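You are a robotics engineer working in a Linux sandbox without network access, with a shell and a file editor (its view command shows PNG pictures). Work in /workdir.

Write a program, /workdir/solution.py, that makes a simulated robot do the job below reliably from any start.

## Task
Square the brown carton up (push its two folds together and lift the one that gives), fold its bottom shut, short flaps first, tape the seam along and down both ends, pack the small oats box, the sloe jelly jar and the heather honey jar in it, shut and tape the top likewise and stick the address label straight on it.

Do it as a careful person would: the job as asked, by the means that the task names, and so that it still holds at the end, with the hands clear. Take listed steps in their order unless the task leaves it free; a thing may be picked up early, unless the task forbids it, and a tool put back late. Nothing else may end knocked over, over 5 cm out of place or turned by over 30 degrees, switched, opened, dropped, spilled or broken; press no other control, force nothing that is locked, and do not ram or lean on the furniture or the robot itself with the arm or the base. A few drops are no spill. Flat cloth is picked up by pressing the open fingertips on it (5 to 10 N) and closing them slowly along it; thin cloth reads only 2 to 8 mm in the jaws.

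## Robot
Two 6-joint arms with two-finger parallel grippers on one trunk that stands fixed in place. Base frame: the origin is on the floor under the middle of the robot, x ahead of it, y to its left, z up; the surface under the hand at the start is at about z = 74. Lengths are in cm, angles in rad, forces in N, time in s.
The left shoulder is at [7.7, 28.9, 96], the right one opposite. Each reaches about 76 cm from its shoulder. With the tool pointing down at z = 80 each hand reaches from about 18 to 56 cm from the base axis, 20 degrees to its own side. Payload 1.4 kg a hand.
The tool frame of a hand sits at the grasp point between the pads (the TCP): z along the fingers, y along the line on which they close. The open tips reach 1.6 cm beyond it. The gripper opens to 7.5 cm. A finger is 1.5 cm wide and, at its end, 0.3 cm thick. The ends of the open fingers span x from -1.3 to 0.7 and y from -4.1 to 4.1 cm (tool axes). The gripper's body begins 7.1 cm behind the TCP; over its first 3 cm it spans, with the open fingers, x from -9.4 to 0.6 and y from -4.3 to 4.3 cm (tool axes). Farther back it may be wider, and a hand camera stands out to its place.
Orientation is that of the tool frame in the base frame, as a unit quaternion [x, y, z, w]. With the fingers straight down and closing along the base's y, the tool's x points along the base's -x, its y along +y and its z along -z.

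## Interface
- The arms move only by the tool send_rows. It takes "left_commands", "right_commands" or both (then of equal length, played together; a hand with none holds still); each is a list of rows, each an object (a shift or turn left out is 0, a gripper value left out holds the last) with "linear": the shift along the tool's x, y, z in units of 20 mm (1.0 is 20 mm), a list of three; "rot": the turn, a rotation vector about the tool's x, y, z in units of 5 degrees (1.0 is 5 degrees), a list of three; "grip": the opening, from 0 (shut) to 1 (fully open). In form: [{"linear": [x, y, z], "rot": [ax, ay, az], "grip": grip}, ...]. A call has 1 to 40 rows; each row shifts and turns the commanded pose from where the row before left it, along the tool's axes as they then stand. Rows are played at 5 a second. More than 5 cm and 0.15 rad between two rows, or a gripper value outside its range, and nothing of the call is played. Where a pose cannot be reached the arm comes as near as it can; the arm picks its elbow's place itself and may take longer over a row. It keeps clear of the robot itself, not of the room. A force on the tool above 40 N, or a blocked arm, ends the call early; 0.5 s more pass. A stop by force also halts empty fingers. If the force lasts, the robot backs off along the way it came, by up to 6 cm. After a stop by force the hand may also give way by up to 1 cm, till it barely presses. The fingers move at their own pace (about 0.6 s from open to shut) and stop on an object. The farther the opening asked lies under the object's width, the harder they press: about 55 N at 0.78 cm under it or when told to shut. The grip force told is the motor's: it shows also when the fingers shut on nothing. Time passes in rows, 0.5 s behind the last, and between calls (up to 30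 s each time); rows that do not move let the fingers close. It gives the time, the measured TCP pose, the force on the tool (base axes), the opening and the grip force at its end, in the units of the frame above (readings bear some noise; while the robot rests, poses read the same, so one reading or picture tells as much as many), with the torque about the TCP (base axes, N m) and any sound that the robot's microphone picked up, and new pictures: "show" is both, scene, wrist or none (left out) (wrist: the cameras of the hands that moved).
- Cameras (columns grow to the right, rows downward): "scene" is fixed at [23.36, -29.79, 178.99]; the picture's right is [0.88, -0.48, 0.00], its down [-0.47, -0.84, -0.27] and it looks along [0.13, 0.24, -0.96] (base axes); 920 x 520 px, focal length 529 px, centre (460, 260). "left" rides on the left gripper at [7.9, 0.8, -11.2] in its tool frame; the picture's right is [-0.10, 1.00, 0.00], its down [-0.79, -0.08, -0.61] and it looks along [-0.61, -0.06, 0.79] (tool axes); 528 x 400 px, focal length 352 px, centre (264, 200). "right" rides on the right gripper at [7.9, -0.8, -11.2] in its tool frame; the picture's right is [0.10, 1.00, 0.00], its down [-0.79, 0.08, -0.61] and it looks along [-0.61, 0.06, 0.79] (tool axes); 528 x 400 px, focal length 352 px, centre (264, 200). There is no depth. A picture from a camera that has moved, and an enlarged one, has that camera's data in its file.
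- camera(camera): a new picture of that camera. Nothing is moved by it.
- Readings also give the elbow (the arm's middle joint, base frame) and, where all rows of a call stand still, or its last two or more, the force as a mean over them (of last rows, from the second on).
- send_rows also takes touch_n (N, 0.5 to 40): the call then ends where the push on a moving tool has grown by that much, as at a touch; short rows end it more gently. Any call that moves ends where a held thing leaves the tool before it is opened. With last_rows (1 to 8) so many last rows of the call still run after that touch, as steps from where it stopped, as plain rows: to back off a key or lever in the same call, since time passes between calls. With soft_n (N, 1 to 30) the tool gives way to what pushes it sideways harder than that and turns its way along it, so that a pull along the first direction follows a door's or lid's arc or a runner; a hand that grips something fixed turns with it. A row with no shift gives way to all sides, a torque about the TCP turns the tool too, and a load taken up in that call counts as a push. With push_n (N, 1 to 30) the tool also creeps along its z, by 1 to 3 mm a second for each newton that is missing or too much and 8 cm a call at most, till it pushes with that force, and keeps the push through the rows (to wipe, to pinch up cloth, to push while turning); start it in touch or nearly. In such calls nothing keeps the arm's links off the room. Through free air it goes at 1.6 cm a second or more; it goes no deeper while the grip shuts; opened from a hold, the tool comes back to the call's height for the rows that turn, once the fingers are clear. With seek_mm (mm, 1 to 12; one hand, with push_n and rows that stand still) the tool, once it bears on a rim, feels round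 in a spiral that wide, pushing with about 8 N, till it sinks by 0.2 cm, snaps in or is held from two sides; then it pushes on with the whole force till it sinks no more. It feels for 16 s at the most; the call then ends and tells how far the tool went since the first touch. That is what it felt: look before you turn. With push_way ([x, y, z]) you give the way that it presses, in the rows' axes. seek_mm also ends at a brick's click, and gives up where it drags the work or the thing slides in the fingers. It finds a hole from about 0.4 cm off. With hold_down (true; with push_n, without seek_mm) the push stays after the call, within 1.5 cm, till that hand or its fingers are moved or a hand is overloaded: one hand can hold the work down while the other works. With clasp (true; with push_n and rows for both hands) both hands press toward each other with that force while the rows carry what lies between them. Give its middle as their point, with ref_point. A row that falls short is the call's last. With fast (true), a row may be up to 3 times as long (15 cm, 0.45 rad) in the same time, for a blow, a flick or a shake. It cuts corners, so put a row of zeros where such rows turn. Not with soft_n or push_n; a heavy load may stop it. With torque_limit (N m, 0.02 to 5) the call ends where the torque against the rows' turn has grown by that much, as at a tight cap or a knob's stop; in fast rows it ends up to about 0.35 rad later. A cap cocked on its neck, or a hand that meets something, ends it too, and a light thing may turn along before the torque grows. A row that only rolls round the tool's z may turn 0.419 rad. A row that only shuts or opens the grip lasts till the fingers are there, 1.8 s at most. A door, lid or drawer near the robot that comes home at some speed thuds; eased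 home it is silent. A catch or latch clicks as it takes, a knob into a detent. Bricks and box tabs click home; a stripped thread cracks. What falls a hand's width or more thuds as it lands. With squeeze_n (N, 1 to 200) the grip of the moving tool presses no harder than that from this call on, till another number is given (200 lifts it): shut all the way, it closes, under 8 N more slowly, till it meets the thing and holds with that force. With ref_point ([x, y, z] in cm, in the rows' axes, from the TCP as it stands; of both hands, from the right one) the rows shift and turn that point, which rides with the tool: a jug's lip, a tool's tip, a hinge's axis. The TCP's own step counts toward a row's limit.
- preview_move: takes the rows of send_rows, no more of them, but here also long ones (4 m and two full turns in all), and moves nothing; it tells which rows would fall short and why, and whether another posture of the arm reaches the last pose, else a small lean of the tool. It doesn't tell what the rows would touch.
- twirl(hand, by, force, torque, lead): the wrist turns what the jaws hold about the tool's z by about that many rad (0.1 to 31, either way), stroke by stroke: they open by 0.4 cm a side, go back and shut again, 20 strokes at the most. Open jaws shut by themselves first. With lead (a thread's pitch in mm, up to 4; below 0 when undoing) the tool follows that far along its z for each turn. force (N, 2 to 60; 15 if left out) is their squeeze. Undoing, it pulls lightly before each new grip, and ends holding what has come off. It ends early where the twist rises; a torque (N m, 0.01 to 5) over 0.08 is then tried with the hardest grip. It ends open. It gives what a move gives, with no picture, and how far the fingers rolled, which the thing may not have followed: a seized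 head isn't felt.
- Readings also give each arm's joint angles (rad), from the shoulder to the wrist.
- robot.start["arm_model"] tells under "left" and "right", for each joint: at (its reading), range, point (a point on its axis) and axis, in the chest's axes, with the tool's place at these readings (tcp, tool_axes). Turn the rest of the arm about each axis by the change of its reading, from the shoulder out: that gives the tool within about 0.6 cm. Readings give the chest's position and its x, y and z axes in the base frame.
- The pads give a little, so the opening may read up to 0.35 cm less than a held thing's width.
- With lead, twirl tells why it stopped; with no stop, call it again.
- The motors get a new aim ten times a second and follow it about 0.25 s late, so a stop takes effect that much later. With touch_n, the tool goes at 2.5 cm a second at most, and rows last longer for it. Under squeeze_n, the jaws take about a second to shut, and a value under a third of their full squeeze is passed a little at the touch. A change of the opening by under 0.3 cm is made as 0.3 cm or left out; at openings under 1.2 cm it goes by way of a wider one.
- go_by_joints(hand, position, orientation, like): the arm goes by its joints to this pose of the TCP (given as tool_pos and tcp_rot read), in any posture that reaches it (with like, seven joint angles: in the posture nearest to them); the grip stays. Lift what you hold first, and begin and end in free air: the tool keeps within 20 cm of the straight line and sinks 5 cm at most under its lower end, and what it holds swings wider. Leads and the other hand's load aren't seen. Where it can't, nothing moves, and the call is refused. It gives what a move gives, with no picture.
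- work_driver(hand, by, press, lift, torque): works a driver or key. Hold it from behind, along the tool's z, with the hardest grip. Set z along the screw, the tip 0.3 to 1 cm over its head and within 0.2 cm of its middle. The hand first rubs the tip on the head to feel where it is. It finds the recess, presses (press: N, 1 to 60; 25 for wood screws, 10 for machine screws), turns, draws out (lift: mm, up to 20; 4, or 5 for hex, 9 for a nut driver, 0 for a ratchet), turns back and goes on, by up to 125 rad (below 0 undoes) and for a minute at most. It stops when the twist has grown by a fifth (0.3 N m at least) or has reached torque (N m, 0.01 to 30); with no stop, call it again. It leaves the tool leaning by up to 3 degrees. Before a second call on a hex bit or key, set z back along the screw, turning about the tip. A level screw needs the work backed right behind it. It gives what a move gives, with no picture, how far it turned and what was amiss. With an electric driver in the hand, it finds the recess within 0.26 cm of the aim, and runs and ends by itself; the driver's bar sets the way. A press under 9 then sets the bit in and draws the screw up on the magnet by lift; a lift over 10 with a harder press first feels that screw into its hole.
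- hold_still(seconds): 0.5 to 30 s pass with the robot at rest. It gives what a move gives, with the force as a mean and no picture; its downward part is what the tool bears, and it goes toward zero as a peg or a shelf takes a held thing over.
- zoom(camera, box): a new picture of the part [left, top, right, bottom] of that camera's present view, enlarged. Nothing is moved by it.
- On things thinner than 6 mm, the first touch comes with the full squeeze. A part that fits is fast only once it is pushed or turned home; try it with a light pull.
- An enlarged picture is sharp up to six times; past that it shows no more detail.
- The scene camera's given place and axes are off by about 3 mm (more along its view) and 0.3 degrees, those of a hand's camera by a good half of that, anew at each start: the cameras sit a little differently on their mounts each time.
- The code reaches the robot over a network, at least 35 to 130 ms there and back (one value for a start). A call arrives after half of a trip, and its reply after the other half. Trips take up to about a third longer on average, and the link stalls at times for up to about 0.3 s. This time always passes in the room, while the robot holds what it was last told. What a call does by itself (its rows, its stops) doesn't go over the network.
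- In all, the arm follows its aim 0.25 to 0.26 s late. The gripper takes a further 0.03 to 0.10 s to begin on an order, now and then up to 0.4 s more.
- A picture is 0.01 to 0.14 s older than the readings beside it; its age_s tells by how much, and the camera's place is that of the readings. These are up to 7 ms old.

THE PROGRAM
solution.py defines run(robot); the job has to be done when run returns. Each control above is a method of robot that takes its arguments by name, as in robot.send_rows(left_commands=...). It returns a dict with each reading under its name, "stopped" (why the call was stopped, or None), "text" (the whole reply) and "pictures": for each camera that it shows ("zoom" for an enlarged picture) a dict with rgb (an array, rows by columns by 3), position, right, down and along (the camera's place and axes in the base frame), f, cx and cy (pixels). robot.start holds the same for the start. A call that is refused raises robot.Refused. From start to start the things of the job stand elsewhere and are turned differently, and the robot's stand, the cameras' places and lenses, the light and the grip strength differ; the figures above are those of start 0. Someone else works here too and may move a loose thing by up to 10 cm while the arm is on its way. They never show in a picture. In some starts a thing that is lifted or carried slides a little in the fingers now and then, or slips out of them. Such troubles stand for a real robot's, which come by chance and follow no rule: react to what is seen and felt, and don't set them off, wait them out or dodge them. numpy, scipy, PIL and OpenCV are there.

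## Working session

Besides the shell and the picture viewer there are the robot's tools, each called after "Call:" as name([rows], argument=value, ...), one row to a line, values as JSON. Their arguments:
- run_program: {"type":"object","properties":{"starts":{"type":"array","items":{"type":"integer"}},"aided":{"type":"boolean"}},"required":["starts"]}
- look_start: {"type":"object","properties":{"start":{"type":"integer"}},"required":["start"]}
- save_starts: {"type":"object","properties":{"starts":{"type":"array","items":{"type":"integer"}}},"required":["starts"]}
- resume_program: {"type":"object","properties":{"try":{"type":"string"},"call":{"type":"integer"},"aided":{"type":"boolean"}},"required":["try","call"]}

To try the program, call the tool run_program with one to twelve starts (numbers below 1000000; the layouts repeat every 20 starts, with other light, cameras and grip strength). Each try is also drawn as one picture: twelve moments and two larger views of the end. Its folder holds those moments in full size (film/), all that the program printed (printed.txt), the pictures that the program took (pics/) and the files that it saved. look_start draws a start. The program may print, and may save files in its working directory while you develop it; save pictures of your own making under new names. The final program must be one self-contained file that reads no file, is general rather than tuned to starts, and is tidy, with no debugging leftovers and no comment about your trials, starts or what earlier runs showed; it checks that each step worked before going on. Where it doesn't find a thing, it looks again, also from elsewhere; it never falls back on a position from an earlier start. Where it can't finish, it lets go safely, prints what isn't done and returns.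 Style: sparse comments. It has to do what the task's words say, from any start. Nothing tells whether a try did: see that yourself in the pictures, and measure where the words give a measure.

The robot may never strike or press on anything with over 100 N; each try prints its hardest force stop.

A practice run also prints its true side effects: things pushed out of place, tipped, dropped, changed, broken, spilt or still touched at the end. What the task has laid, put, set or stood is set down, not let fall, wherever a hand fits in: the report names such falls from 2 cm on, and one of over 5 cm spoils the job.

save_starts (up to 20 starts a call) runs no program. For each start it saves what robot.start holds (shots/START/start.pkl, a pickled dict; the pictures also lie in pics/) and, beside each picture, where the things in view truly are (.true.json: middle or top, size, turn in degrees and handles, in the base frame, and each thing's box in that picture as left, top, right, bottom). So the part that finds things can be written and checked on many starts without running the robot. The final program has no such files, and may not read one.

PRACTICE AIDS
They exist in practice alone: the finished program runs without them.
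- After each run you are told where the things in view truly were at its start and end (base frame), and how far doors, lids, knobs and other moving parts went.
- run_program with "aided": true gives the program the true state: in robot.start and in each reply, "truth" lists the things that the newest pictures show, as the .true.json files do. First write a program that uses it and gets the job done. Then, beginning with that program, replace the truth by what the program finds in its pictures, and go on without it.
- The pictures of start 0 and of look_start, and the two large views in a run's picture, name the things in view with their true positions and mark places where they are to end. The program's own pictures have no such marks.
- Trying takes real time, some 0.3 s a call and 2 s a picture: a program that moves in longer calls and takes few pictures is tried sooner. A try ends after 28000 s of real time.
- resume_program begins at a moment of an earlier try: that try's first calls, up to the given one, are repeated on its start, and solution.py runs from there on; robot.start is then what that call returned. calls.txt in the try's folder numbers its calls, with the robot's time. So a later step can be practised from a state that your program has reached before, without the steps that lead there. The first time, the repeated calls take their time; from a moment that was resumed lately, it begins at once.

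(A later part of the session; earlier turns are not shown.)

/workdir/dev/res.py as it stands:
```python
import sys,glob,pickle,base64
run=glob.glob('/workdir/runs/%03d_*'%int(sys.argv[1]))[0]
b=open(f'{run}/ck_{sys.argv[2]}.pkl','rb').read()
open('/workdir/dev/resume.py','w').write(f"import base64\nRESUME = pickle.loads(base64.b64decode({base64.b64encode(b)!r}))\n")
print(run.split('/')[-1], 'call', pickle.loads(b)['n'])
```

Call:
resume_program(try="039_start7", call=44, aided=true)

```text
start 7: the program ran to its end; ended at 158 s after 62 calls; force stops 0; side effects: parcel back bottom is still touched; parcel front bottom is still touched; parcel does not stay where it was left; picture: runs/064_start7/film.png
truly, at the start (base frame, cm): brown carton middle [38.3, -16.7, 74.2], turned -110.0 degrees; small oats box middle [46.3, 27.3, 75.8], turned 80.0 degrees; brown carton inside top [34.1, -15.2, 81.8], turned -110.0 degrees; sloe jelly jar middle [28.2, 15.1, 77.1], turned -118.0 degrees; heather honey jar middle [23.0, 27.1, 77.1], turned 69.0 degrees; address label middle [45.1, 9.6, 81.5], turned -124.0 degrees; brown carton left bottom flap middle [31.5, -10.5, 74.8], turned to 0.0 degrees (shut 90.0, open 0.0); brown carton front bottom flap middle [29.9, -13.7, 74.2], turned to 0.0 degrees (shut 90.0, open 0.0); brown carton left wall middle [39.5, -13.4, 74.8], turned to 2.0 degrees (shut 90.0, open 0.0); label feeder middle [47.3, 8.1, 77.7], turned -124.0 degrees; brown carton back bottom flap middle [24.8, -27.8, 75.1], turned to 0.0 degrees (shut 90.0, open 0.0); brown carton back wall middle [33.2, -30.8, 75.1], turned to 178.0 degrees (shut 90.0, open 0.0); brown carton left top flap middle [47.5, -16.3, 74.8], turned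 to 0.0 degrees (shut 90.0, open 0.0); brown carton front top flap middle [46.6, -19.7, 74.2], turned to 0.0 degrees (shut 90.0, open 0.0); brown carton back top flap middle [41.6, -33.8, 75.1], turned to 0.0 degrees (shut 90.0, open 0.0)
truly, at the end (base frame, cm): brown carton middle [32.5, -11.2, 86.4], turned -111.0 degrees; small oats box middle [46.3, 27.3, 75.8], turned 80.0 degrees; brown carton inside top [39.7, -14.0, 90.8], turned -111.0 degrees; heather honey jar middle [23.0, 27.1, 77.1], turned 69.0 degrees; address label middle [45.1, 9.6, 81.5], turned -124.0 degrees; brown carton back bottom flap middle [46.5, -16.8, 95.1], turned to 4.7 degrees (shut 90.0, open 0.0); brown carton front bottom flap middle [32.9, -11.4, 95.2], turned to 6.1 degrees (shut 90.0, open 0.0); brown carton right bottom flap middle [36.9, -21.4, 92.8], turned to 61.1 degrees (shut 90.0, open 0.0); brown carton left bottom flap middle [42.4, -6.9, 92.4], turned to 67.4 degrees (shut 90.0, open 0.0); brown carton left wall middle [43.7, -3.6, 86.3], turned to 89.6 degrees (shut 90.0, open 0.0); brown carton back wall middle [46.8, -16.9, 86.2], turned to 90.4 degrees (shut 90.0, open 0.0); brown carton front top flap middle [31.4, -10.8, 77.6], turned to -16.9 degrees (shut 90.0, open 0.0); brown carton right wall middle [35.6, -24.5, 86.3], turned to 89.6 degrees (shut 90.0, open 0.0); brown carton left top flap middle [43.5, -3.8, 77.8], turned to 2.5 degrees (shut 90.0, open 0.0); brown carton back top flap middle [45.5, -16.4, 77.6], turned to 19.8 degrees (shut 90.0, open 0.0); brown carton right top flap middle [35.5, -24.5, 77.8], turned to -1.0 degrees (shut 90.0, open 0.0)
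truly, parts that move: brown carton left bottom flap turns from 90 (shut) to 0 (open) degrees: 0 at the start, 0 to 130.9 on the way, 67.4 at the end; brown carton front bottom flap turns from 90 (shut) to 0 (open) degrees: 0 at the start, -3.7 to 6.1 on the way, 6.1 at the end; brown carton left wall turns from 90 (shut) to 0 (open) degrees: 2 at the start, 2 to 90.3 on the way, 89.6 at the end; brown carton back bottom flap turns from 90 (shut) to 0 (open) degrees: 0 at the start, 0 to 6.4 on the way, 4.7 at the end; brown carton back wall turns from 90 (shut) to 0 (open) degrees: 178 at the start, 89.7 to 178 on the way, 90.4 at the end; brown carton left top flap turns from 90 (shut) to 0 (open) degrees: 0 at the start, -5.5 to 2.5 on the way, 2.5 at the end; brown carton front top flap turns from 90 (shut) to 0 (open) degrees: 0 at the start, -31.3 to 0.9 on the way, -16.9 at the end; brown carton back top flap turns from 90 (shut) to 0 (open) degrees: 0 at the start, 0 to 19.8 on the way, 19.8 at the end
   o[ 38.  -12.8  86.7] yaw-74  th84.8 
   finger right [-0. -0. -1.] [-0. -1.  0.] b-10:2.7 b-10:1.0 b-10:1.1 b-10:1.4 b-10:1.5 b-10:1.3
   o[ 37.9 -12.3  86.6] yaw-74  th88.1 rB=119
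   o[ 38.  -12.4  86.6] yaw-74  th87.3 rB=61
   pinch 2.0
   o[ 38.3 -12.3  86.7] yaw-74  th87.2 rB=61
   finger left [ 0.15 -0.15 -0.98] [-0.01 -0.99  0.15] b-10:3.6 b-10:1.4 b-10:1.5 b-10:1.6 b-11:1.8 b-11:1.8
   o[ 38.4 -12.5  86.7] yaw-74  th87.3 lB=131 rB=61
   o[ 38.4 -12.5  86.6] yaw-74  th87.2 lB=68 rB=61
-- ck short call 73
   o[ 38.4 -12.5  86.6] yaw-74  th87.2 lB=68 rB=61
[-0.37  0.16 -0.91] [ 0.93  0.07 -0.37] ['j3:8.5', 'j3:9.0', 'j5:14.4', 'self:12.9', 'j5:14.3', 'j5:14.3', 'j3:6.2', 'j3:7.2']
   back 2.0
   o[ 37.8 -12.7  86.6] yaw-76  th87.8 lB=68 rB=61
1.1333333333333333 [ -5.36 -12.04  10.88] [ 0.54  0.   -0.84] [ 0.54  0.35 -0.76] ['other:4.5', 'other:3.0', 'other:3.1', 'other:3.6', 'other:4.1', 'other:4.1']
   front 2.0
22 [ 0.76  2.35 -0.16]   o[ 38.1 -13.7  86.7] yaw-79  th90.3 fB=5 kB=6 lB=68 rB=61 fT=-6
42 [ 0.79  3.56 -0.8 ]   o[ 38.6 -13.8  86.7] yaw-80  th90.4 fB=5 kB=6 lB=68 rB=61 fT=-11
58 [ 0.87  3.81 -1.75]   o[ 39.4 -13.8  86.6] yaw-81  th90.4 fB=5 kB=6 lB=68 rB=61 fT=-21
75 [ 0.46  4.42 -2.59]   o[ 39.6 -13.9  86.4] yaw-81  th90.2 fB=5 kB=6 lB=68 rB=62 fT=-22
91 [ 0.47  4.41 -2.56]   o[ 39.7 -13.9  86.4] yaw-80  th90.3 fB=5 kB=6 lB=68 rB=62 fT=-22
30 [-2.88 -1.7  -0.2 ]   o[ 39.6 -14.7  86.7] yaw-82 [ 0.06  0.01 -1.  ] th90.3 fB=5 kB=6 lB=68 rB=62 fT=-25 lT=-5 rT=4
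52 [-3.46 -1.97 -2.16]   o[ 39.3 -15.3  87.1] yaw-84 [ 0.14  0.01 -0.99] th90.3 fB=5 kB=6 lB=68 rB=62 fT=-31 lT=-6 rT=6
   ! stop at 151.0 stopped in row 6 (right hand): the arm was blocked; the commanded pose is now the measured one 
63 [-4.23 -4.08 -4.36]   o[ 40.4 -15.8  87.8] yaw-81 [ 0.16  0.02 -0.99] th90.3 kB=6 lB=68 rB=62 fT=-16
73 [-3.56 -1.74 -1.98]   o[ 38.9 -14.3  86.3] yaw-110  th90.0 fB=5 kB=6 lB=67 rB=61 fT=-21 kT=16
83 [-3.74 -2.17 -2.65]   o[ 39.4 -14.2  86.3] yaw-111  th89.6 fB=6 kB=5 lB=67 rB=61 fT=-20 kT=20
91 [-3.79 -2.76 -3.11]   o[ 39.6 -14.1  86.3] yaw-111  th89.5 fB=6 kB=5 lB=67 rB=61 fT=-17 kT=20
   o[ 39.6 -14.1  86.3] yaw-111  th89.5 fB=6 kB=5 lB=67 rB=61 fT=-17 kT=20
```

```bash
cd /workdir/dev; ls -la; wc -l *.py | tail -50; cat b.sh
```

```text
total 276
drwxr-xr-x 2 agent agent  4096 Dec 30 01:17 .
drwxr-xr-x 8 agent agent  4096 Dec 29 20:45 ..
-rwxr-xr-x 1 agent agent   196 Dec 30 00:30 b.sh
-rw-r--r-- 1 agent agent  6599 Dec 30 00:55 body.py
-rwxr-xr-x 1 agent agent   163 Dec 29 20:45 build.sh
-rw-r--r-- 1 agent agent   971 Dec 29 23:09 crop.py
-rw-r--r-- 1 agent agent 13351 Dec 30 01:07 dbg.py
-rw-r--r-- 1 agent agent  2351 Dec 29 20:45 e1.py
-rw-r--r-- 1 agent agent  2826 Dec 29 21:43 e10.py
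-rw-r--r-- 1 agent agent  1851 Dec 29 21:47 e11.py
-rw-r--r-- 1 agent agent  1166 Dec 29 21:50 e12.py
-rw-r--r-- 1 agent agent  6196 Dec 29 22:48 e13.py
-rw-r--r-- 1 agent agent  1202 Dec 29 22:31 e14.py
-rw-r--r-- 1 agent agent  1832 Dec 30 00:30 e15.py
-rw-r--r-- 1 agent agent  1681 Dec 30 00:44 e16.py
-rw-r--r-- 1 agent agent  3462 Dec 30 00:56 e17.py
-rw-r--r-- 1 agent agent   515 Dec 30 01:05 e18.py
-rw-r--r-- 1 agent agent  1078 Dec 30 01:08 e19.py
-rw-r--r-- 1 agent agent   580 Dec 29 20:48 e2.py
-rw-r--r-- 1 agent agent   542 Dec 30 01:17 e20.py
-rw-r--r-- 1 agent agent  2672 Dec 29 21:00 e3.py
-rw-r--r-- 1 agent agent  1630 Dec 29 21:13 e4.py
-rw-r--r-- 1 agent agent   235 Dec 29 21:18 e5.py
-rw-r--r-- 1 agent agent  2172 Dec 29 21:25 e6.py
-rw-r--r-- 1 agent agent  2118 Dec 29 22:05 e7.py
-rw-r--r-- 1 agent agent  1877 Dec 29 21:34 e8.py
-rw-r--r-- 1 agent agent  1767 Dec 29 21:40 e9.py
-rw-r--r-- 1 agent agent  1437 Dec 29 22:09 e_open.py
-rw-r--r-- 1 agent agent  1671 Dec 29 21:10 gfit.py
-rw-r--r-- 1 agent agent  4664 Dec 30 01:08 job.py
-rw-r--r-- 1 agent agent  4055 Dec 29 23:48 kin.py
-rw-r--r-- 1 agent agent   980 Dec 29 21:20 lay.py
-rwxr-xr-x 1 agent agent   269 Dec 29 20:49 m.sh
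-rw-r--r-- 1 agent agent  2697 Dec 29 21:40 mock.py
-rw-r--r-- 1 agent agent   869 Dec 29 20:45 mont.py
-rwxr-xr-x 1 agent agent   118 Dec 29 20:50 p.sh
-rw-r--r-- 1 agent agent  1287 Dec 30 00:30 rel.py
-rw-r--r-- 1 agent agent   321 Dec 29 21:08 res.py
-rw-r--r-- 1 agent agent 10951 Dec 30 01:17 resume.py
-rw-r--r-- 1 agent agent  6095 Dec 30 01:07 rig.py
-rw-r--r-- 1 agent agent  1529 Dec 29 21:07 s1.py
-rw-r--r-- 1 agent agent  1165 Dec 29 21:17 s2.py
-rw-r--r-- 1 agent agent  1367 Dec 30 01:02 s3.py
-rw-r--r-- 1 agent agent  1399 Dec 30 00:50 s4.py
-rw-r--r-- 1 agent agent   645 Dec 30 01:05 s5.py
-rw-r--r-- 1 agent agent  1541 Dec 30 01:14 s6.py
-rw-r--r-- 1 agent agent 13168 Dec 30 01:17 s_flaps.py
-rw-r--r-- 1 agent agent  9082 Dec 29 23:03 s_open.py
-rw-r--r-- 1 agent agent  5878 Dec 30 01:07 s_tape.py
-rw-r--r-- 1 agent agent   765 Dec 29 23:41 t1.py
-rw-r--r-- 1 agent agent  1307 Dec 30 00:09 t2.py
-rw-r--r-- 1 agent agent   376 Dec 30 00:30 t3.py
-rw-r--r-- 1 agent agent   462 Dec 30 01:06 t4.py
-rw-r--r-- 1 agent agent  1443 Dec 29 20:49 tools.py
   147 body.py
    13 crop.py
   227 dbg.py
    46 e1.py
    41 e10.py
    29 e11.py
    21 e12.py
    96 e13.py
    25 e14.py
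    30 e15.py
    25 e16.py
    45 e17.py
     8 e18.py
    17 e19.py
    12 e2.py
     7 e20.py
    43 e3.py
    29 e4.py
     5 e5.py
    33 e6.py
    32 e7.py
    31 e8.py
    25 e9.py
    19 e_open.py
    28 gfit.py
    96 job.py
   122 kin.py
    22 lay.py
    44 mock.py
    15 mont.py
    17 rel.py
     5 res.py
     2 resume.py
   138 rig.py
    38 s1.py
    19 s2.py
    28 s3.py
    23 s4.py
     7 s5.py
    32 s6.py
   207 s_flaps.py
   161 s_open.py
   103 s_tape.py
    11 t1.py
    21 t2.py
     5 t3.py
    12 t4.py
    24 tools.py
  2186 total
cd /workdir/dev; [ -n "$2" ] && python3 res.py $2 $3; ./build.sh kin.py rig.py body.py job.py s_open.py s_flaps.py s_tape.py $(ls s_pack.py 2>/dev/null) dbg.py $([ -n "$2" ] && echo resume.py) $1
```

```bash
cd /workdir/dev; cat kin.py rig.py body.py job.py
```

```text
import itertools
import math
import numpy as np
import cv2
from scipy.optimize import least_squares
from scipy.spatial.transform import Rotation

TABLE = 74.0
X, Y, Z = np.eye(3)
rad, deg = math.radians, math.degrees


def vec(*a):
    return np.array(a, float)


def unit(v):
    v = np.asarray(v, float)
    return v / np.linalg.norm(v)


def wrap(a, period=2 * math.pi):
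    return (a + period / 2) % period - period / 2


def turn(axis, angle):
    return Rotation.from_rotvec(unit(axis) * angle).as_matrix()


def rotvec(R):
    return Rotation.from_matrix(R).as_rotvec()


def pose(p=(0, 0, 0), R=np.eye(3)):
    T = np.eye(4)
    T[:3, :3], T[:3, 3] = R, p
    return T


def inv(T):
    return pose(-T[:3, :3].T @ T[:3, 3], T[:3, :3].T)


def apply(T, p):
    return np.asarray(p, float) @ T[:3, :3].T + T[:3, 3]


def axes(z, x=None, y=None):
    """Tool orientation with the fingers along z and its x (or y) as near as can be to the given one."""
    z = unit(z)
    x = unit(np.cross(y, z)) if x is None else unit(np.asarray(x, float) - z * np.dot(x, z))
    return np.column_stack([x, np.cross(z, x), z])


def blend(A, B, s):
    R = A[:3, :3] @ Rotation.from_rotvec(s * rotvec(A[:3, :3].T @ B[:3, :3])).as_matrix()
    return pose(A[:3, 3] + s * (B[:3, 3] - A[:3, 3]), R)


def gap(A, B):
    return np.linalg.norm(A[:3, 3] - B[:3, 3]), np.linalg.norm(rotvec(A[:3, :3].T @ B[:3, :3]))


# ---------------------------------------------------------------- arm kinematics

UPPER, FORE, BEND, LINK, HAND, OFFSET = 26.4, 25.22, 0.2402, 7.39, 16.68, 4.4
LOW = vec(-2.58, -1.535, 0.035, -1.535, 0.035, -2.059)
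HIGH = vec(3.02, 2.059, 3.054, 1.535, 3.106, 2.059)
TIP = vec(-0.2, 0, 1.6)
SIDE = {"left": 1.0, "right": -1.0}


def chain(hand, q):
    """Tool pose and the shoulder, elbow, wrist and hand-joint places for joint angles q."""
    s = SIDE[hand]
    out = vec(math.cos(q[0]), -s * math.sin(q[0]), 0)
    side = np.cross(Z, out)
    lean = lambda a: math.sin(a) * out + math.cos(a) * Z
    shoulder = vec(6, 30 * s, 96) + 2 * out
    elbow = shoulder + UPPER * lean(q[1])
    wrist = elbow + FORE * lean(q[1] + q[2] - BEND)
    d = lean(q[1] + q[2] + q[3])
    joint = wrist + LINK * d
    x0 = np.cross(side, d)
    z = math.sin(q[4]) * d - s * math.cos(q[4]) * side
    x = math.cos(q[5]) * x0 - s * math.sin(q[5]) * np.cross(z, x0)
    return pose(joint + HAND * z + OFFSET * x, np.column_stack([x, np.cross(z, x), z])), (shoulder, elbow, wrist, joint)


def solve(hand, T):
    """Joint angles for a tool pose and the least room to any limit (below 0: out of reach)."""
    s = SIDE[hand]
    x, z = T[:3, 0], T[:3, 2]
    joint = T[:3, 3] - OFFSET * x - HAND * z - vec(6, 30 * s, 96)
    a = math.atan2(joint[1], joint[0])
    out = vec(math.cos(a), math.sin(a), 0)
    side = vec(-out[1], out[0], 0)
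    pitch = wrap(math.atan2(z @ out, z[2]) - 2.4) + 2.4
    d = math.sin(pitch) * out + math.cos(pitch) * Z
    r, h = joint @ out - 2 - LINK * math.sin(pitch), joint[2] - LINK * math.cos(pitch)
    reach = math.hypot(r, h)
    inner = math.acos(max(-1, min(1, (reach ** 2 - UPPER ** 2 - FORE ** 2) / (2 * UPPER * FORE))))
    q1 = wrap(math.atan2(r, h) - 1) + 1 - math.atan2(FORE * math.sin(inner), UPPER + FORE * math.cos(inner))
    x0 = np.cross(side, d)
    q = vec(-s * a, q1, inner + BEND, pitch - q1 - inner - BEND, math.atan2(z @ d, -s * (z @ side)),
            math.atan2(-s * (x @ np.cross(z, x0)), x @ x0))
    room = min((q - LOW).min(), (HIGH - q).min(), (UPPER + FORE - 0.5 - reach) / 10)
    return q, room


def ease(hand, T, at=TIP, spare=0.06):
    """The pose nearest to T that the arm can take, with the tool's point `at` left in place."""
    q, room = solve(hand, T)
    if room >= spare:
        return T
    low, high = LOW + spare, HIGH - spare
    low[2] = 0.62

    def miss(q):
        A = chain(hand, q)[0]
        return np.r_[apply(A, at) - apply(T, at), 0.5 * rotvec(A[:3, :3].T @ T[:3, :3])]
    return chain(hand, least_squares(miss, np.clip(q, low + 1e-3, high - 1e-3), bounds=(low, high)).x)[0]


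# ---------------------------------------------------------------- motion

DOWN = axes(-Z, x=-X)
OPENING = 7.5


class Failed(Exception):
    pass


class Rig:
    """Keeps both arms' commanded poses and turns waypoints into rows."""

    def __init__(self, robot):
        self.robot, self.last = robot, robot.start
        self.aim = {h: self.at(h) for h in SIDE}
        self.opening = {h: None for h in SIDE}

    def at(self, hand):
        return pose(self.last[hand + "_tool_pos"], Rotation.from_quat(self.last[hand + "_tcp_rot"]).as_matrix())

    def force(self, hand):
        return vec(*self.last[hand + "_contact_force"])

    def width(self, hand):
        return self.last[hand + "_width"]

    def play(self, paths, grips=None, **options):
        """Plays one pose a row for each hand. Gives the reason of a stop, or None."""
        n = max(len(p) for p in paths.values())
        paths = {h: [self.aim[h]] + [ease(h, T, spare=0.015) for T in list(p) + [p[-1]] * (n - len(p))] for h, p in paths.items()}
        parts = [max(math.ceil(max(np.divide(gap(p[i], p[i + 1]), (4.95, 0.149))) + 1e-9) for p in paths.values()) for i in range(n)]
        source = [i for i, m in enumerate(parts) for _ in range(m)]
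        paths = {h: p[:1] + [blend(p[i], p[i + 1], (k + 1) / m) for i, m in enumerate(parts) for k in range(m)] for h, p in paths.items()}
        n = len(source)
        for first in range(0, n, 40):
            call = {}
            for h, path in paths.items():
                rows = []
                for i in range(first, min(first + 40, n)):
                    step = inv(path[i]) @ path[i + 1]
                    row = {"linear": (step[:3, 3] / 2).tolist(), "rot": (rotvec(step[:3, :3]) / rad(5)).tolist()}
                    if grips and grips.get(h) is not None:
                        g = grips[h][min(source[i], len(grips[h]) - 1)] if np.ndim(grips[h]) else grips[h]
                        row["grip"] = float(np.clip(g / OPENING, 0, 1))
                    rows.append(row)
                call[h + "_commands"] = rows
            self.last = self.robot.send_rows(**call, **options)
            stop = self.last["stopped"] or ("out of reach" if "out of reach" in self.last["text"] else None)
            for h, path in paths.items():
                part = path[first:first + 41]
                self.aim[h] = self.nearest(h, part) if stop else part[-1]
            if "commanded pose is now the measured one" in self.last["text"]:
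                self.aim = {h: self.at(h) for h in SIDE}
            if stop:
                return stop
        return None

    def nearest(self, hand, path):
        here = self.at(hand)
        fine = [blend(a, b, s) for a, b in zip(path, path[1:]) for s in np.linspace(0, 1, 11)]
        return min(fine, key=lambda T: gap(T, here)[0] + 5 * gap(T, here)[1])

    def move(self, left=None, right=None, speed=15.0, spin=0.6, grips=None, rest=0, **options):
        """Straight moves through waypoints; with both hands, their legs are played together."""
        ways = {h: [w] if np.ndim(w) == 2 else list(w) for h, w in (("left", left), ("right", right)) if w is not None}
        legs = max(len(w) for w in ways.values())
        paths, at = {h: [] for h in ways}, dict(self.aim)
        for k in range(legs):
            to = {h: w[min(k, len(w) - 1)] for h, w in ways.items()}
            n = max(max(gap(at[h], to[h])[0] / min(speed / 5, 4.9), gap(at[h], to[h])[1] / min(spin / 5, 0.147)) for h in ways)
            n = max(1, math.ceil(n - 1e-6))
            for h in ways:
                paths[h] += [blend(at[h], to[h], (i + 1) / n) for i in range(n)]
            at.update(to)
        for h in paths:
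            paths[h] += [paths[h][-1]] * rest
        return self.play(paths, grips, **options)

    def go(self, hand, way, grip=None, **options):
        return self.move(**{hand: way}, grips={hand: grip}, **options)

    def by_joints(self, hand, way, speed):
        """Rows that follow the joints' straight way through the waypoints."""
        qs = [np.clip(solve(hand, T)[0], LOW, HIGH) for T in way]
        fine = [blend(way[0], chain(hand, qs[0])[0], s) for s in np.linspace(0, 1, 21)]
        fine += [chain(hand, a + (b - a) * s)[0] for a, b in zip(qs, qs[1:]) for s in np.linspace(0, 1, 101)]
        path, at = [], way[0]
        for T, after in zip(fine, fine[1:]):
            d, a = gap(at, after)
            if d > speed / 5 or a > 0.14:
                path.append(T)
                at = T
        return path + [fine[-1]]

    def jaws(self, hand, opening, **options):
        return self.play({hand: [self.aim[hand]] * 2}, {hand: opening}, **options)

    def shift(self, hand, by, **options):
        return self.go(hand, pose(by) @ self.aim[hand], **options)

    def settle(self, hand, goal, tries=2, within=0.2):
        """Takes up the lag of the soft joints."""
        for _ in range(tries):
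            here = self.at(hand)
            d, a = gap(here, goal)
            if d < within and a < 0.02:
                break
            aim = self.aim[hand]
            self.go(hand, pose(aim[:3, 3] + goal[:3, 3] - here[:3, 3], goal[:3, :3] @ here[:3, :3].T @ aim[:3, :3]))

    def picture(self, camera, box=None):
        if box is None:
            return self.robot.camera(camera=camera)["pictures"][camera]
        return self.robot.zoom(camera=camera, box=[int(round(b)) for b in box])["pictures"]["zoom"]


def project(pic, p):
    d = np.asarray(p, float) - pic["position"]
    depth = d @ pic["along"]
    return np.stack([pic["cx"] + pic["f"] * (d @ pic["right"]) / depth, pic["cy"] + pic["f"] * (d @ pic["down"]) / depth], -1)


def ray(pic, uv):
    uv = np.asarray(uv, float)
    return (pic["along"] + (uv[..., :1] - pic["cx"]) / pic["f"] * pic["right"] + (uv[..., 1:] - pic["cy"]) / pic["f"] * pic["down"])


def on_level(pic, uv, z):
    d = ray(pic, uv)
    return pic["position"] + d * (z - pic["position"][2]) / d[..., 2:]


def mount(hand):
    s = SIDE[hand]
    return vec(7.9, 0.8 * s, -11.2), axes(vec(-0.61, -0.06 * s, 0.79), x=vec(-0.10 * s, 1, 0))


STIFF = vec(80, 80, 80, 10, 10, 10)


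def tip(p, R, at=TIP):
    """Tool pose that has its point `at` on p."""
    return pose(np.asarray(p, float) - R @ at, R)


def stiffness(hand, T, at):
    """Force for each cm that a point of the tool is held off its aim."""
    q = solve(hand, T)[0]
    J = np.array([apply(chain(hand, q + 1e-4 * d)[0], at) - apply(chain(hand, q)[0], at) for d in np.eye(6)]) / 1e-4
    return np.linalg.inv(J.T @ (J / STIFF[:, None]) / 100)


def pushing(hand, T, *loads):
    """The aim that brings the soft arm to T while it exerts these (force, tool point) loads."""
    q = solve(hand, T)[0]
    here, near = chain(hand, q)[0], [chain(hand, q + 1e-4 * d)[0] for d in np.eye(6)]
    torque = np.zeros(6)
    for load in loads:
        force, at = load if isinstance(load, tuple) else (load, TIP)
        torque += [(apply(N, at) - apply(here, at)) @ force / 1e-2 for N in near]
    return chain(hand, np.clip(q + torque / STIFF, LOW + 0.02, HIGH - 0.02))[0]


# ---------------------------------------------------------------- room to move

FINGER = vec((-0.3, 0.15, 1.2, 0.4), (-0.3, 0.3, 0.0, 0.6), (-1.8, 0.3, -0.4, 0.6), (-0.2, 0.6, -1.8, 0.8), (-2.2, 0.6, -2.2, 0.8),
             (-4.2, 0.7, -2.4, 0.8), (-0.6, 1.2, -4.0, 1.2), (-3.4, 1.2, -4.4, 1.2), (-6.2, 1.2, -4.2, 1.2),
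             (-0.9, 1.6, -6.0, 1.6), (-4.4, 1.6, -6.0, 1.6), (-7.9, 1.6, -6.0, 1.6))
PALM = vec(*[(x, y, -7.9, 1.3) for x in (-8.4, -4.4, -0.4) for y in (-3.3, 0, 3.3)],
           *[(-4.4, 0, z, 3.0) for z in (-10.5, -13.5, -16.7)], (1.5, 0, -12.5, 1.5), (5, 0, -13, 1.5), (8.6, 0, -12.1, 2.2))
TIPS, LINKS = 10, 14


def balls(hand, T, opening=0.0, load=(), joints=None):
    """Rows of centre and radius: the fingertips first, then the hand, what it holds, and the arm."""
    one = FINGER + vec(0, opening / 2, 0, 0)
    local = np.vstack([np.stack([one, one * vec(1, -1, 1, 1)], 1).reshape(-1, 4), PALM, np.reshape(load, (-1, 4))])
    shoulder, elbow, wrist, joint = joints or chain(hand, solve(hand, T)[0])[1]
    arm = np.vstack([(wrist + joint) / 2, np.linspace(wrist, elbow, 6), np.linspace(elbow, shoulder, 7)])
    return np.column_stack([np.vstack([apply(T, local[:, :3]), arm]), np.r_[local[:, 3], [3.6] * 7, [4.1] * 6, 5.5]])


def block(T, size, rounding=0.0):
    return inv(T), np.asarray(size, float) / 2 - rounding, rounding


def clearance(cloud, blocks):
    least = 99.0
    for back, half, rounding in blocks:
        d = np.abs(apply(back, cloud[:, :3])) - half
        least = min(least, (np.linalg.norm(np.maximum(d, 0), axis=1) + np.minimum(d.max(1), 0) - cloud[:, 3]).min() - rounding)
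    return least


def apart(one, other):
    return (np.linalg.norm(one[:, None, :3] - other[:, :3], axis=2) - one[:, None, 3] - other[:, 3]).min()


STAND = block(pose((-4, 0, 55.4)), (40, 80, 60))


def margin(hand, T, blocks=(), opening=0.0, load=(), worked=(), other=None):
    """Least room in cm to the joints' ends, the robot, the table and the blocks; the fingertips may touch `worked`."""
    q, room = solve(hand, T)
    if room < -0.02:
        return 30 * room
    joints = chain(hand, q)[1]
    cloud = balls(hand, T, opening, load, joints)
    return min(30 * room, clearance(cloud[:-7], [STAND, *blocks]), apart(cloud[:-12], cloud[-7:]),
               1.0 + (cloud[TIPS:, 2] - cloud[TIPS:, 3]).min() - TABLE, 1.0 + clearance(cloud[TIPS:], worked),
               99 if other is None else apart(cloud, other) - 1.5)


# ---------------------------------------------------------------- the carton

LONG, SHORT, BOARD, FLAP = 11.0, 7.5, 0.35, 7.5
HINGE = {"front": 5.08, "back": 5.08, "left": 4.62, "right": 4.62}


class Carton:
    """Its frame has x along the front wall, y from there inward and z toward the end that is worked on."""

    def __init__(self, T, angle=math.pi / 2, flaps=None, lower=None):
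        self.T, self.angle = T, angle
        self.flaps = dict(flaps or dict.fromkeys(HINGE, 0.0))
        self.lower = dict(lower or dict.fromkeys(HINGE, 0.0))
        self.a, self.b, self.u, self.o = T[:3].T

    def but(self, T=None, angle=None, **flaps):
        return Carton(self.T if T is None else T, self.angle if angle is None else angle, {**self.flaps, **flaps}, self.lower)

    def wall(self, name):
        """Middle of the wall's inner face, the way along it, its inward normal and half its length."""
        s = self.a * math.cos(self.angle) + self.b * math.sin(self.angle)
        m = np.cross(s, self.u)
        return {"front": (self.o - SHORT * s, self.a, self.b, LONG), "back": (self.o + SHORT * s, self.a, -self.b, LONG),
                "left": (self.o - LONG * self.a, s, m, SHORT), "right": (self.o + LONG * self.a, s, -m, SHORT)}[name]

    def panels(self):
        """Frame (x along, y toward the free edge, z outward) and size of each wall and flap."""
        found = {}
        for name, h in HINGE.items():
            middle, along, inward, half = self.wall(name)
            parts = {name: (middle, self.u, -inward, 2 * h)}
            for key, up, f in ((name + " flap", self.u, self.flaps[name]), (name + " lower", -self.u, self.lower[name])):
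                way = up * math.cos(f) + inward * math.sin(f)
                parts[key] = middle + h * up + FLAP / 2 * way, way, up * math.sin(f) - inward * math.cos(f), FLAP
            for key, (p, way, out, width) in parts.items():
                found[key] = pose(p + BOARD / 2 * out, np.column_stack([along, way, out])), vec(2 * half, width, BOARD)
        return found

    def blocks(self, *skip):
        return [block(*panel) for name, panel in self.panels().items() if name not in skip]

    def cloud(self):
        grid = vec(*[(x, y, 0) for x in np.linspace(-0.5, 0.5, 6) for y in (-0.5, 0, 0.5)])
        points = np.vstack([apply(T, grid * size) for T, size in self.panels().values()])
        return np.column_stack([points, np.full(len(points), 0.2)])


def level(way):
    way = unit(np.asarray(way) * [1, 1, 0])
    return way, np.cross(Z, way)


def heading(angle):
    return vec(math.cos(angle), math.sin(angle), 0)


def azimuth(way):
    return math.atan2(way[1], way[0])


def lying(front, yaw, angle):
    """The carton on its front wall, whose middle is over this spot, with its bottom toward the robot."""
    a, n = level(heading(yaw))
    o = vec(front[0], front[1], TABLE + BOARD) + SHORT * (a * math.cos(angle) + Z * math.sin(angle))
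    return Carton(pose(o, np.column_stack([a, Z, -n])), angle)


def standing(spot, yaw, height, angle=math.pi / 2):
    return Carton(pose((spot[0], spot[1], TABLE + height), turn(Z, yaw)), angle)


# ---------------------------------------------------------------- getting about

OTHER = {"left": "right", "right": "left"}
ASIDE = {"left": chain("left", vec(-0.15, -0.3, 1.75, 1.3, 1.3, -1.45))[0], "right": chain("right", vec(-0.55, -0.3, 1.75, 1.25, 1.6, -1.55))[0]}


def joint_path(hand, way, step=3.0):
    qs = [np.clip(solve(hand, T)[0], LOW, HIGH) for T in way]
    path = [chain(hand, qs[0])[0]]
    for a, b in zip(qs, qs[1:]):
        n = max(1, math.ceil(np.abs(b - a) @ (30, 30, 22, 14, 10, 7) / step))
        path += [chain(hand, a + (b - a) * (i + 1) / n)[0] for i in range(n)]
    return path


def backed(T, by, up=0.0):
    return pose(T[:3, 3] - by * T[:3, 2] + up * Z, T[:3, :3])


class Mover(Rig):
    """Finds ways for the hands round what stands on the table."""

    def __init__(self, robot):
        super().__init__(robot)
        self.things, self.carton = {}, None
        self.load, self.weight = {h: () for h in SIDE}, {h: () for h in SIDE}

    def around(self, *skip):
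        return [b for name, parts in self.things.items() if name not in skip for b in parts]

    def cloud(self, hand, T=None):
        return balls(hand, self.at(hand) if T is None else T, self.width(hand), self.load[hand])

    def bearing(self, hand, T, *loads):
        return pushing(hand, T, *self.weight[hand], *loads) if self.weight[hand] or loads else T

    def route(self, hand, goal, opening, other):
        start, blocks = self.at(hand), self.around() + (self.carton.blocks() if self.carton else [])
        room = lambda T: margin(hand, T, blocks, opening, self.load[hand], other=other)
        ends = room(start), room(goal)

        def lack(way, worst):
            most = -9.0
            for T in joint_path(hand, [start] + way)[1:-1]:
                far = [gap(T, E)[0] + 6 * gap(T, E)[1] for E in (start, goal)]
                most = max(most, min(2.0, *(e - 0.3 + 0.25 * d for e, d in zip(ends, far))) - room(T))
                if most >= worst:
                    break
            return most

        def ways():
            yield [goal]
            off = lambda T, back, up: ease(hand, backed(T, back, up), spare=0.1)
            steps = (3, 3), (0, 6), (7, 0), (6, 8), (0, 14), (8, 18)
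            for one, two in sorted(((p, q) for p in steps for q in steps), key=lambda pq: sum(pq[0] + pq[1])):
                yield [off(start, *one), off(goal, *two), goal]
            luck = np.random.default_rng(0)
            for _ in range(120):
                q = (solve(hand, start)[0] + solve(hand, goal)[0]) / 2 + luck.normal(0, 0.4, 6) - vec(0.1, 0.3, 0, 0, 0, 0)
                one, two = (steps[i] for i in luck.integers(0, 4, 2))
                yield [off(start, *one), chain(hand, np.clip(q, LOW + 0.15, HIGH - 0.15))[0], off(goal, *two), goal]
        best = 99.0, None
        for way in ways():
            short = lack(way, best[0])
            if short < best[0]:
                best = short, way
            if short <= 0:
                break
        return best

    def travel(self, left=None, right=None, grips=None, speed=24.0):
        """Takes one hand or both through free air."""
        goals = {h: T for h, T in (("left", left), ("right", right)) if T is not None}
        grips = grips or {}
        wide = {h: max(self.width(h), grips.get(h) or 0) for h in goals}
        plans = []
        for order in [list(goals), list(goals)[::-1]][:len(goals)]:
            at, plan = {h: self.at(h) for h in SIDE}, {}
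            for h in order:
                plan[h] = self.route(h, goals[h], wide[h], self.cloud(OTHER[h], at[OTHER[h]]))
                at[h] = goals[h]
            plans.append((max(short for short, _ in plan.values()), {h: way for h, (_, way) in plan.items()}))
            if plans[-1][0] <= 0:
                break
        short, ways = min(plans, key=lambda p: p[0])
        if short > 0: print('   ! tight way', round(short,1), *[(h,min((why(h,T,self.around()+(self.carton.blocks() if self.carton else []),wide[h],self.load[h],other=self.cloud(OTHER[h])) for T in joint_path(h,[self.at(h)]+w)),key=lambda t:float(t.split(':')[1]))) for h,w in ways.items()])
        paths = {h: self.by_joints(h, [self.at(h)] + way, speed) for h, way in ways.items()}
        together = len(paths) == 2 and all(
            apart(*(self.cloud(h, p[min(i, len(p) - 1)]) for h, p in paths.items())) > 3 for i in range(max(map(len, paths.values()))))
        for part in [paths] if together else [{h: p} for h, p in paths.items()]:
            stop = self.play({h: [self.bearing(h, T) for T in p] for h, p in part.items()}, grips)
            if stop:
                return stop
        return None
```

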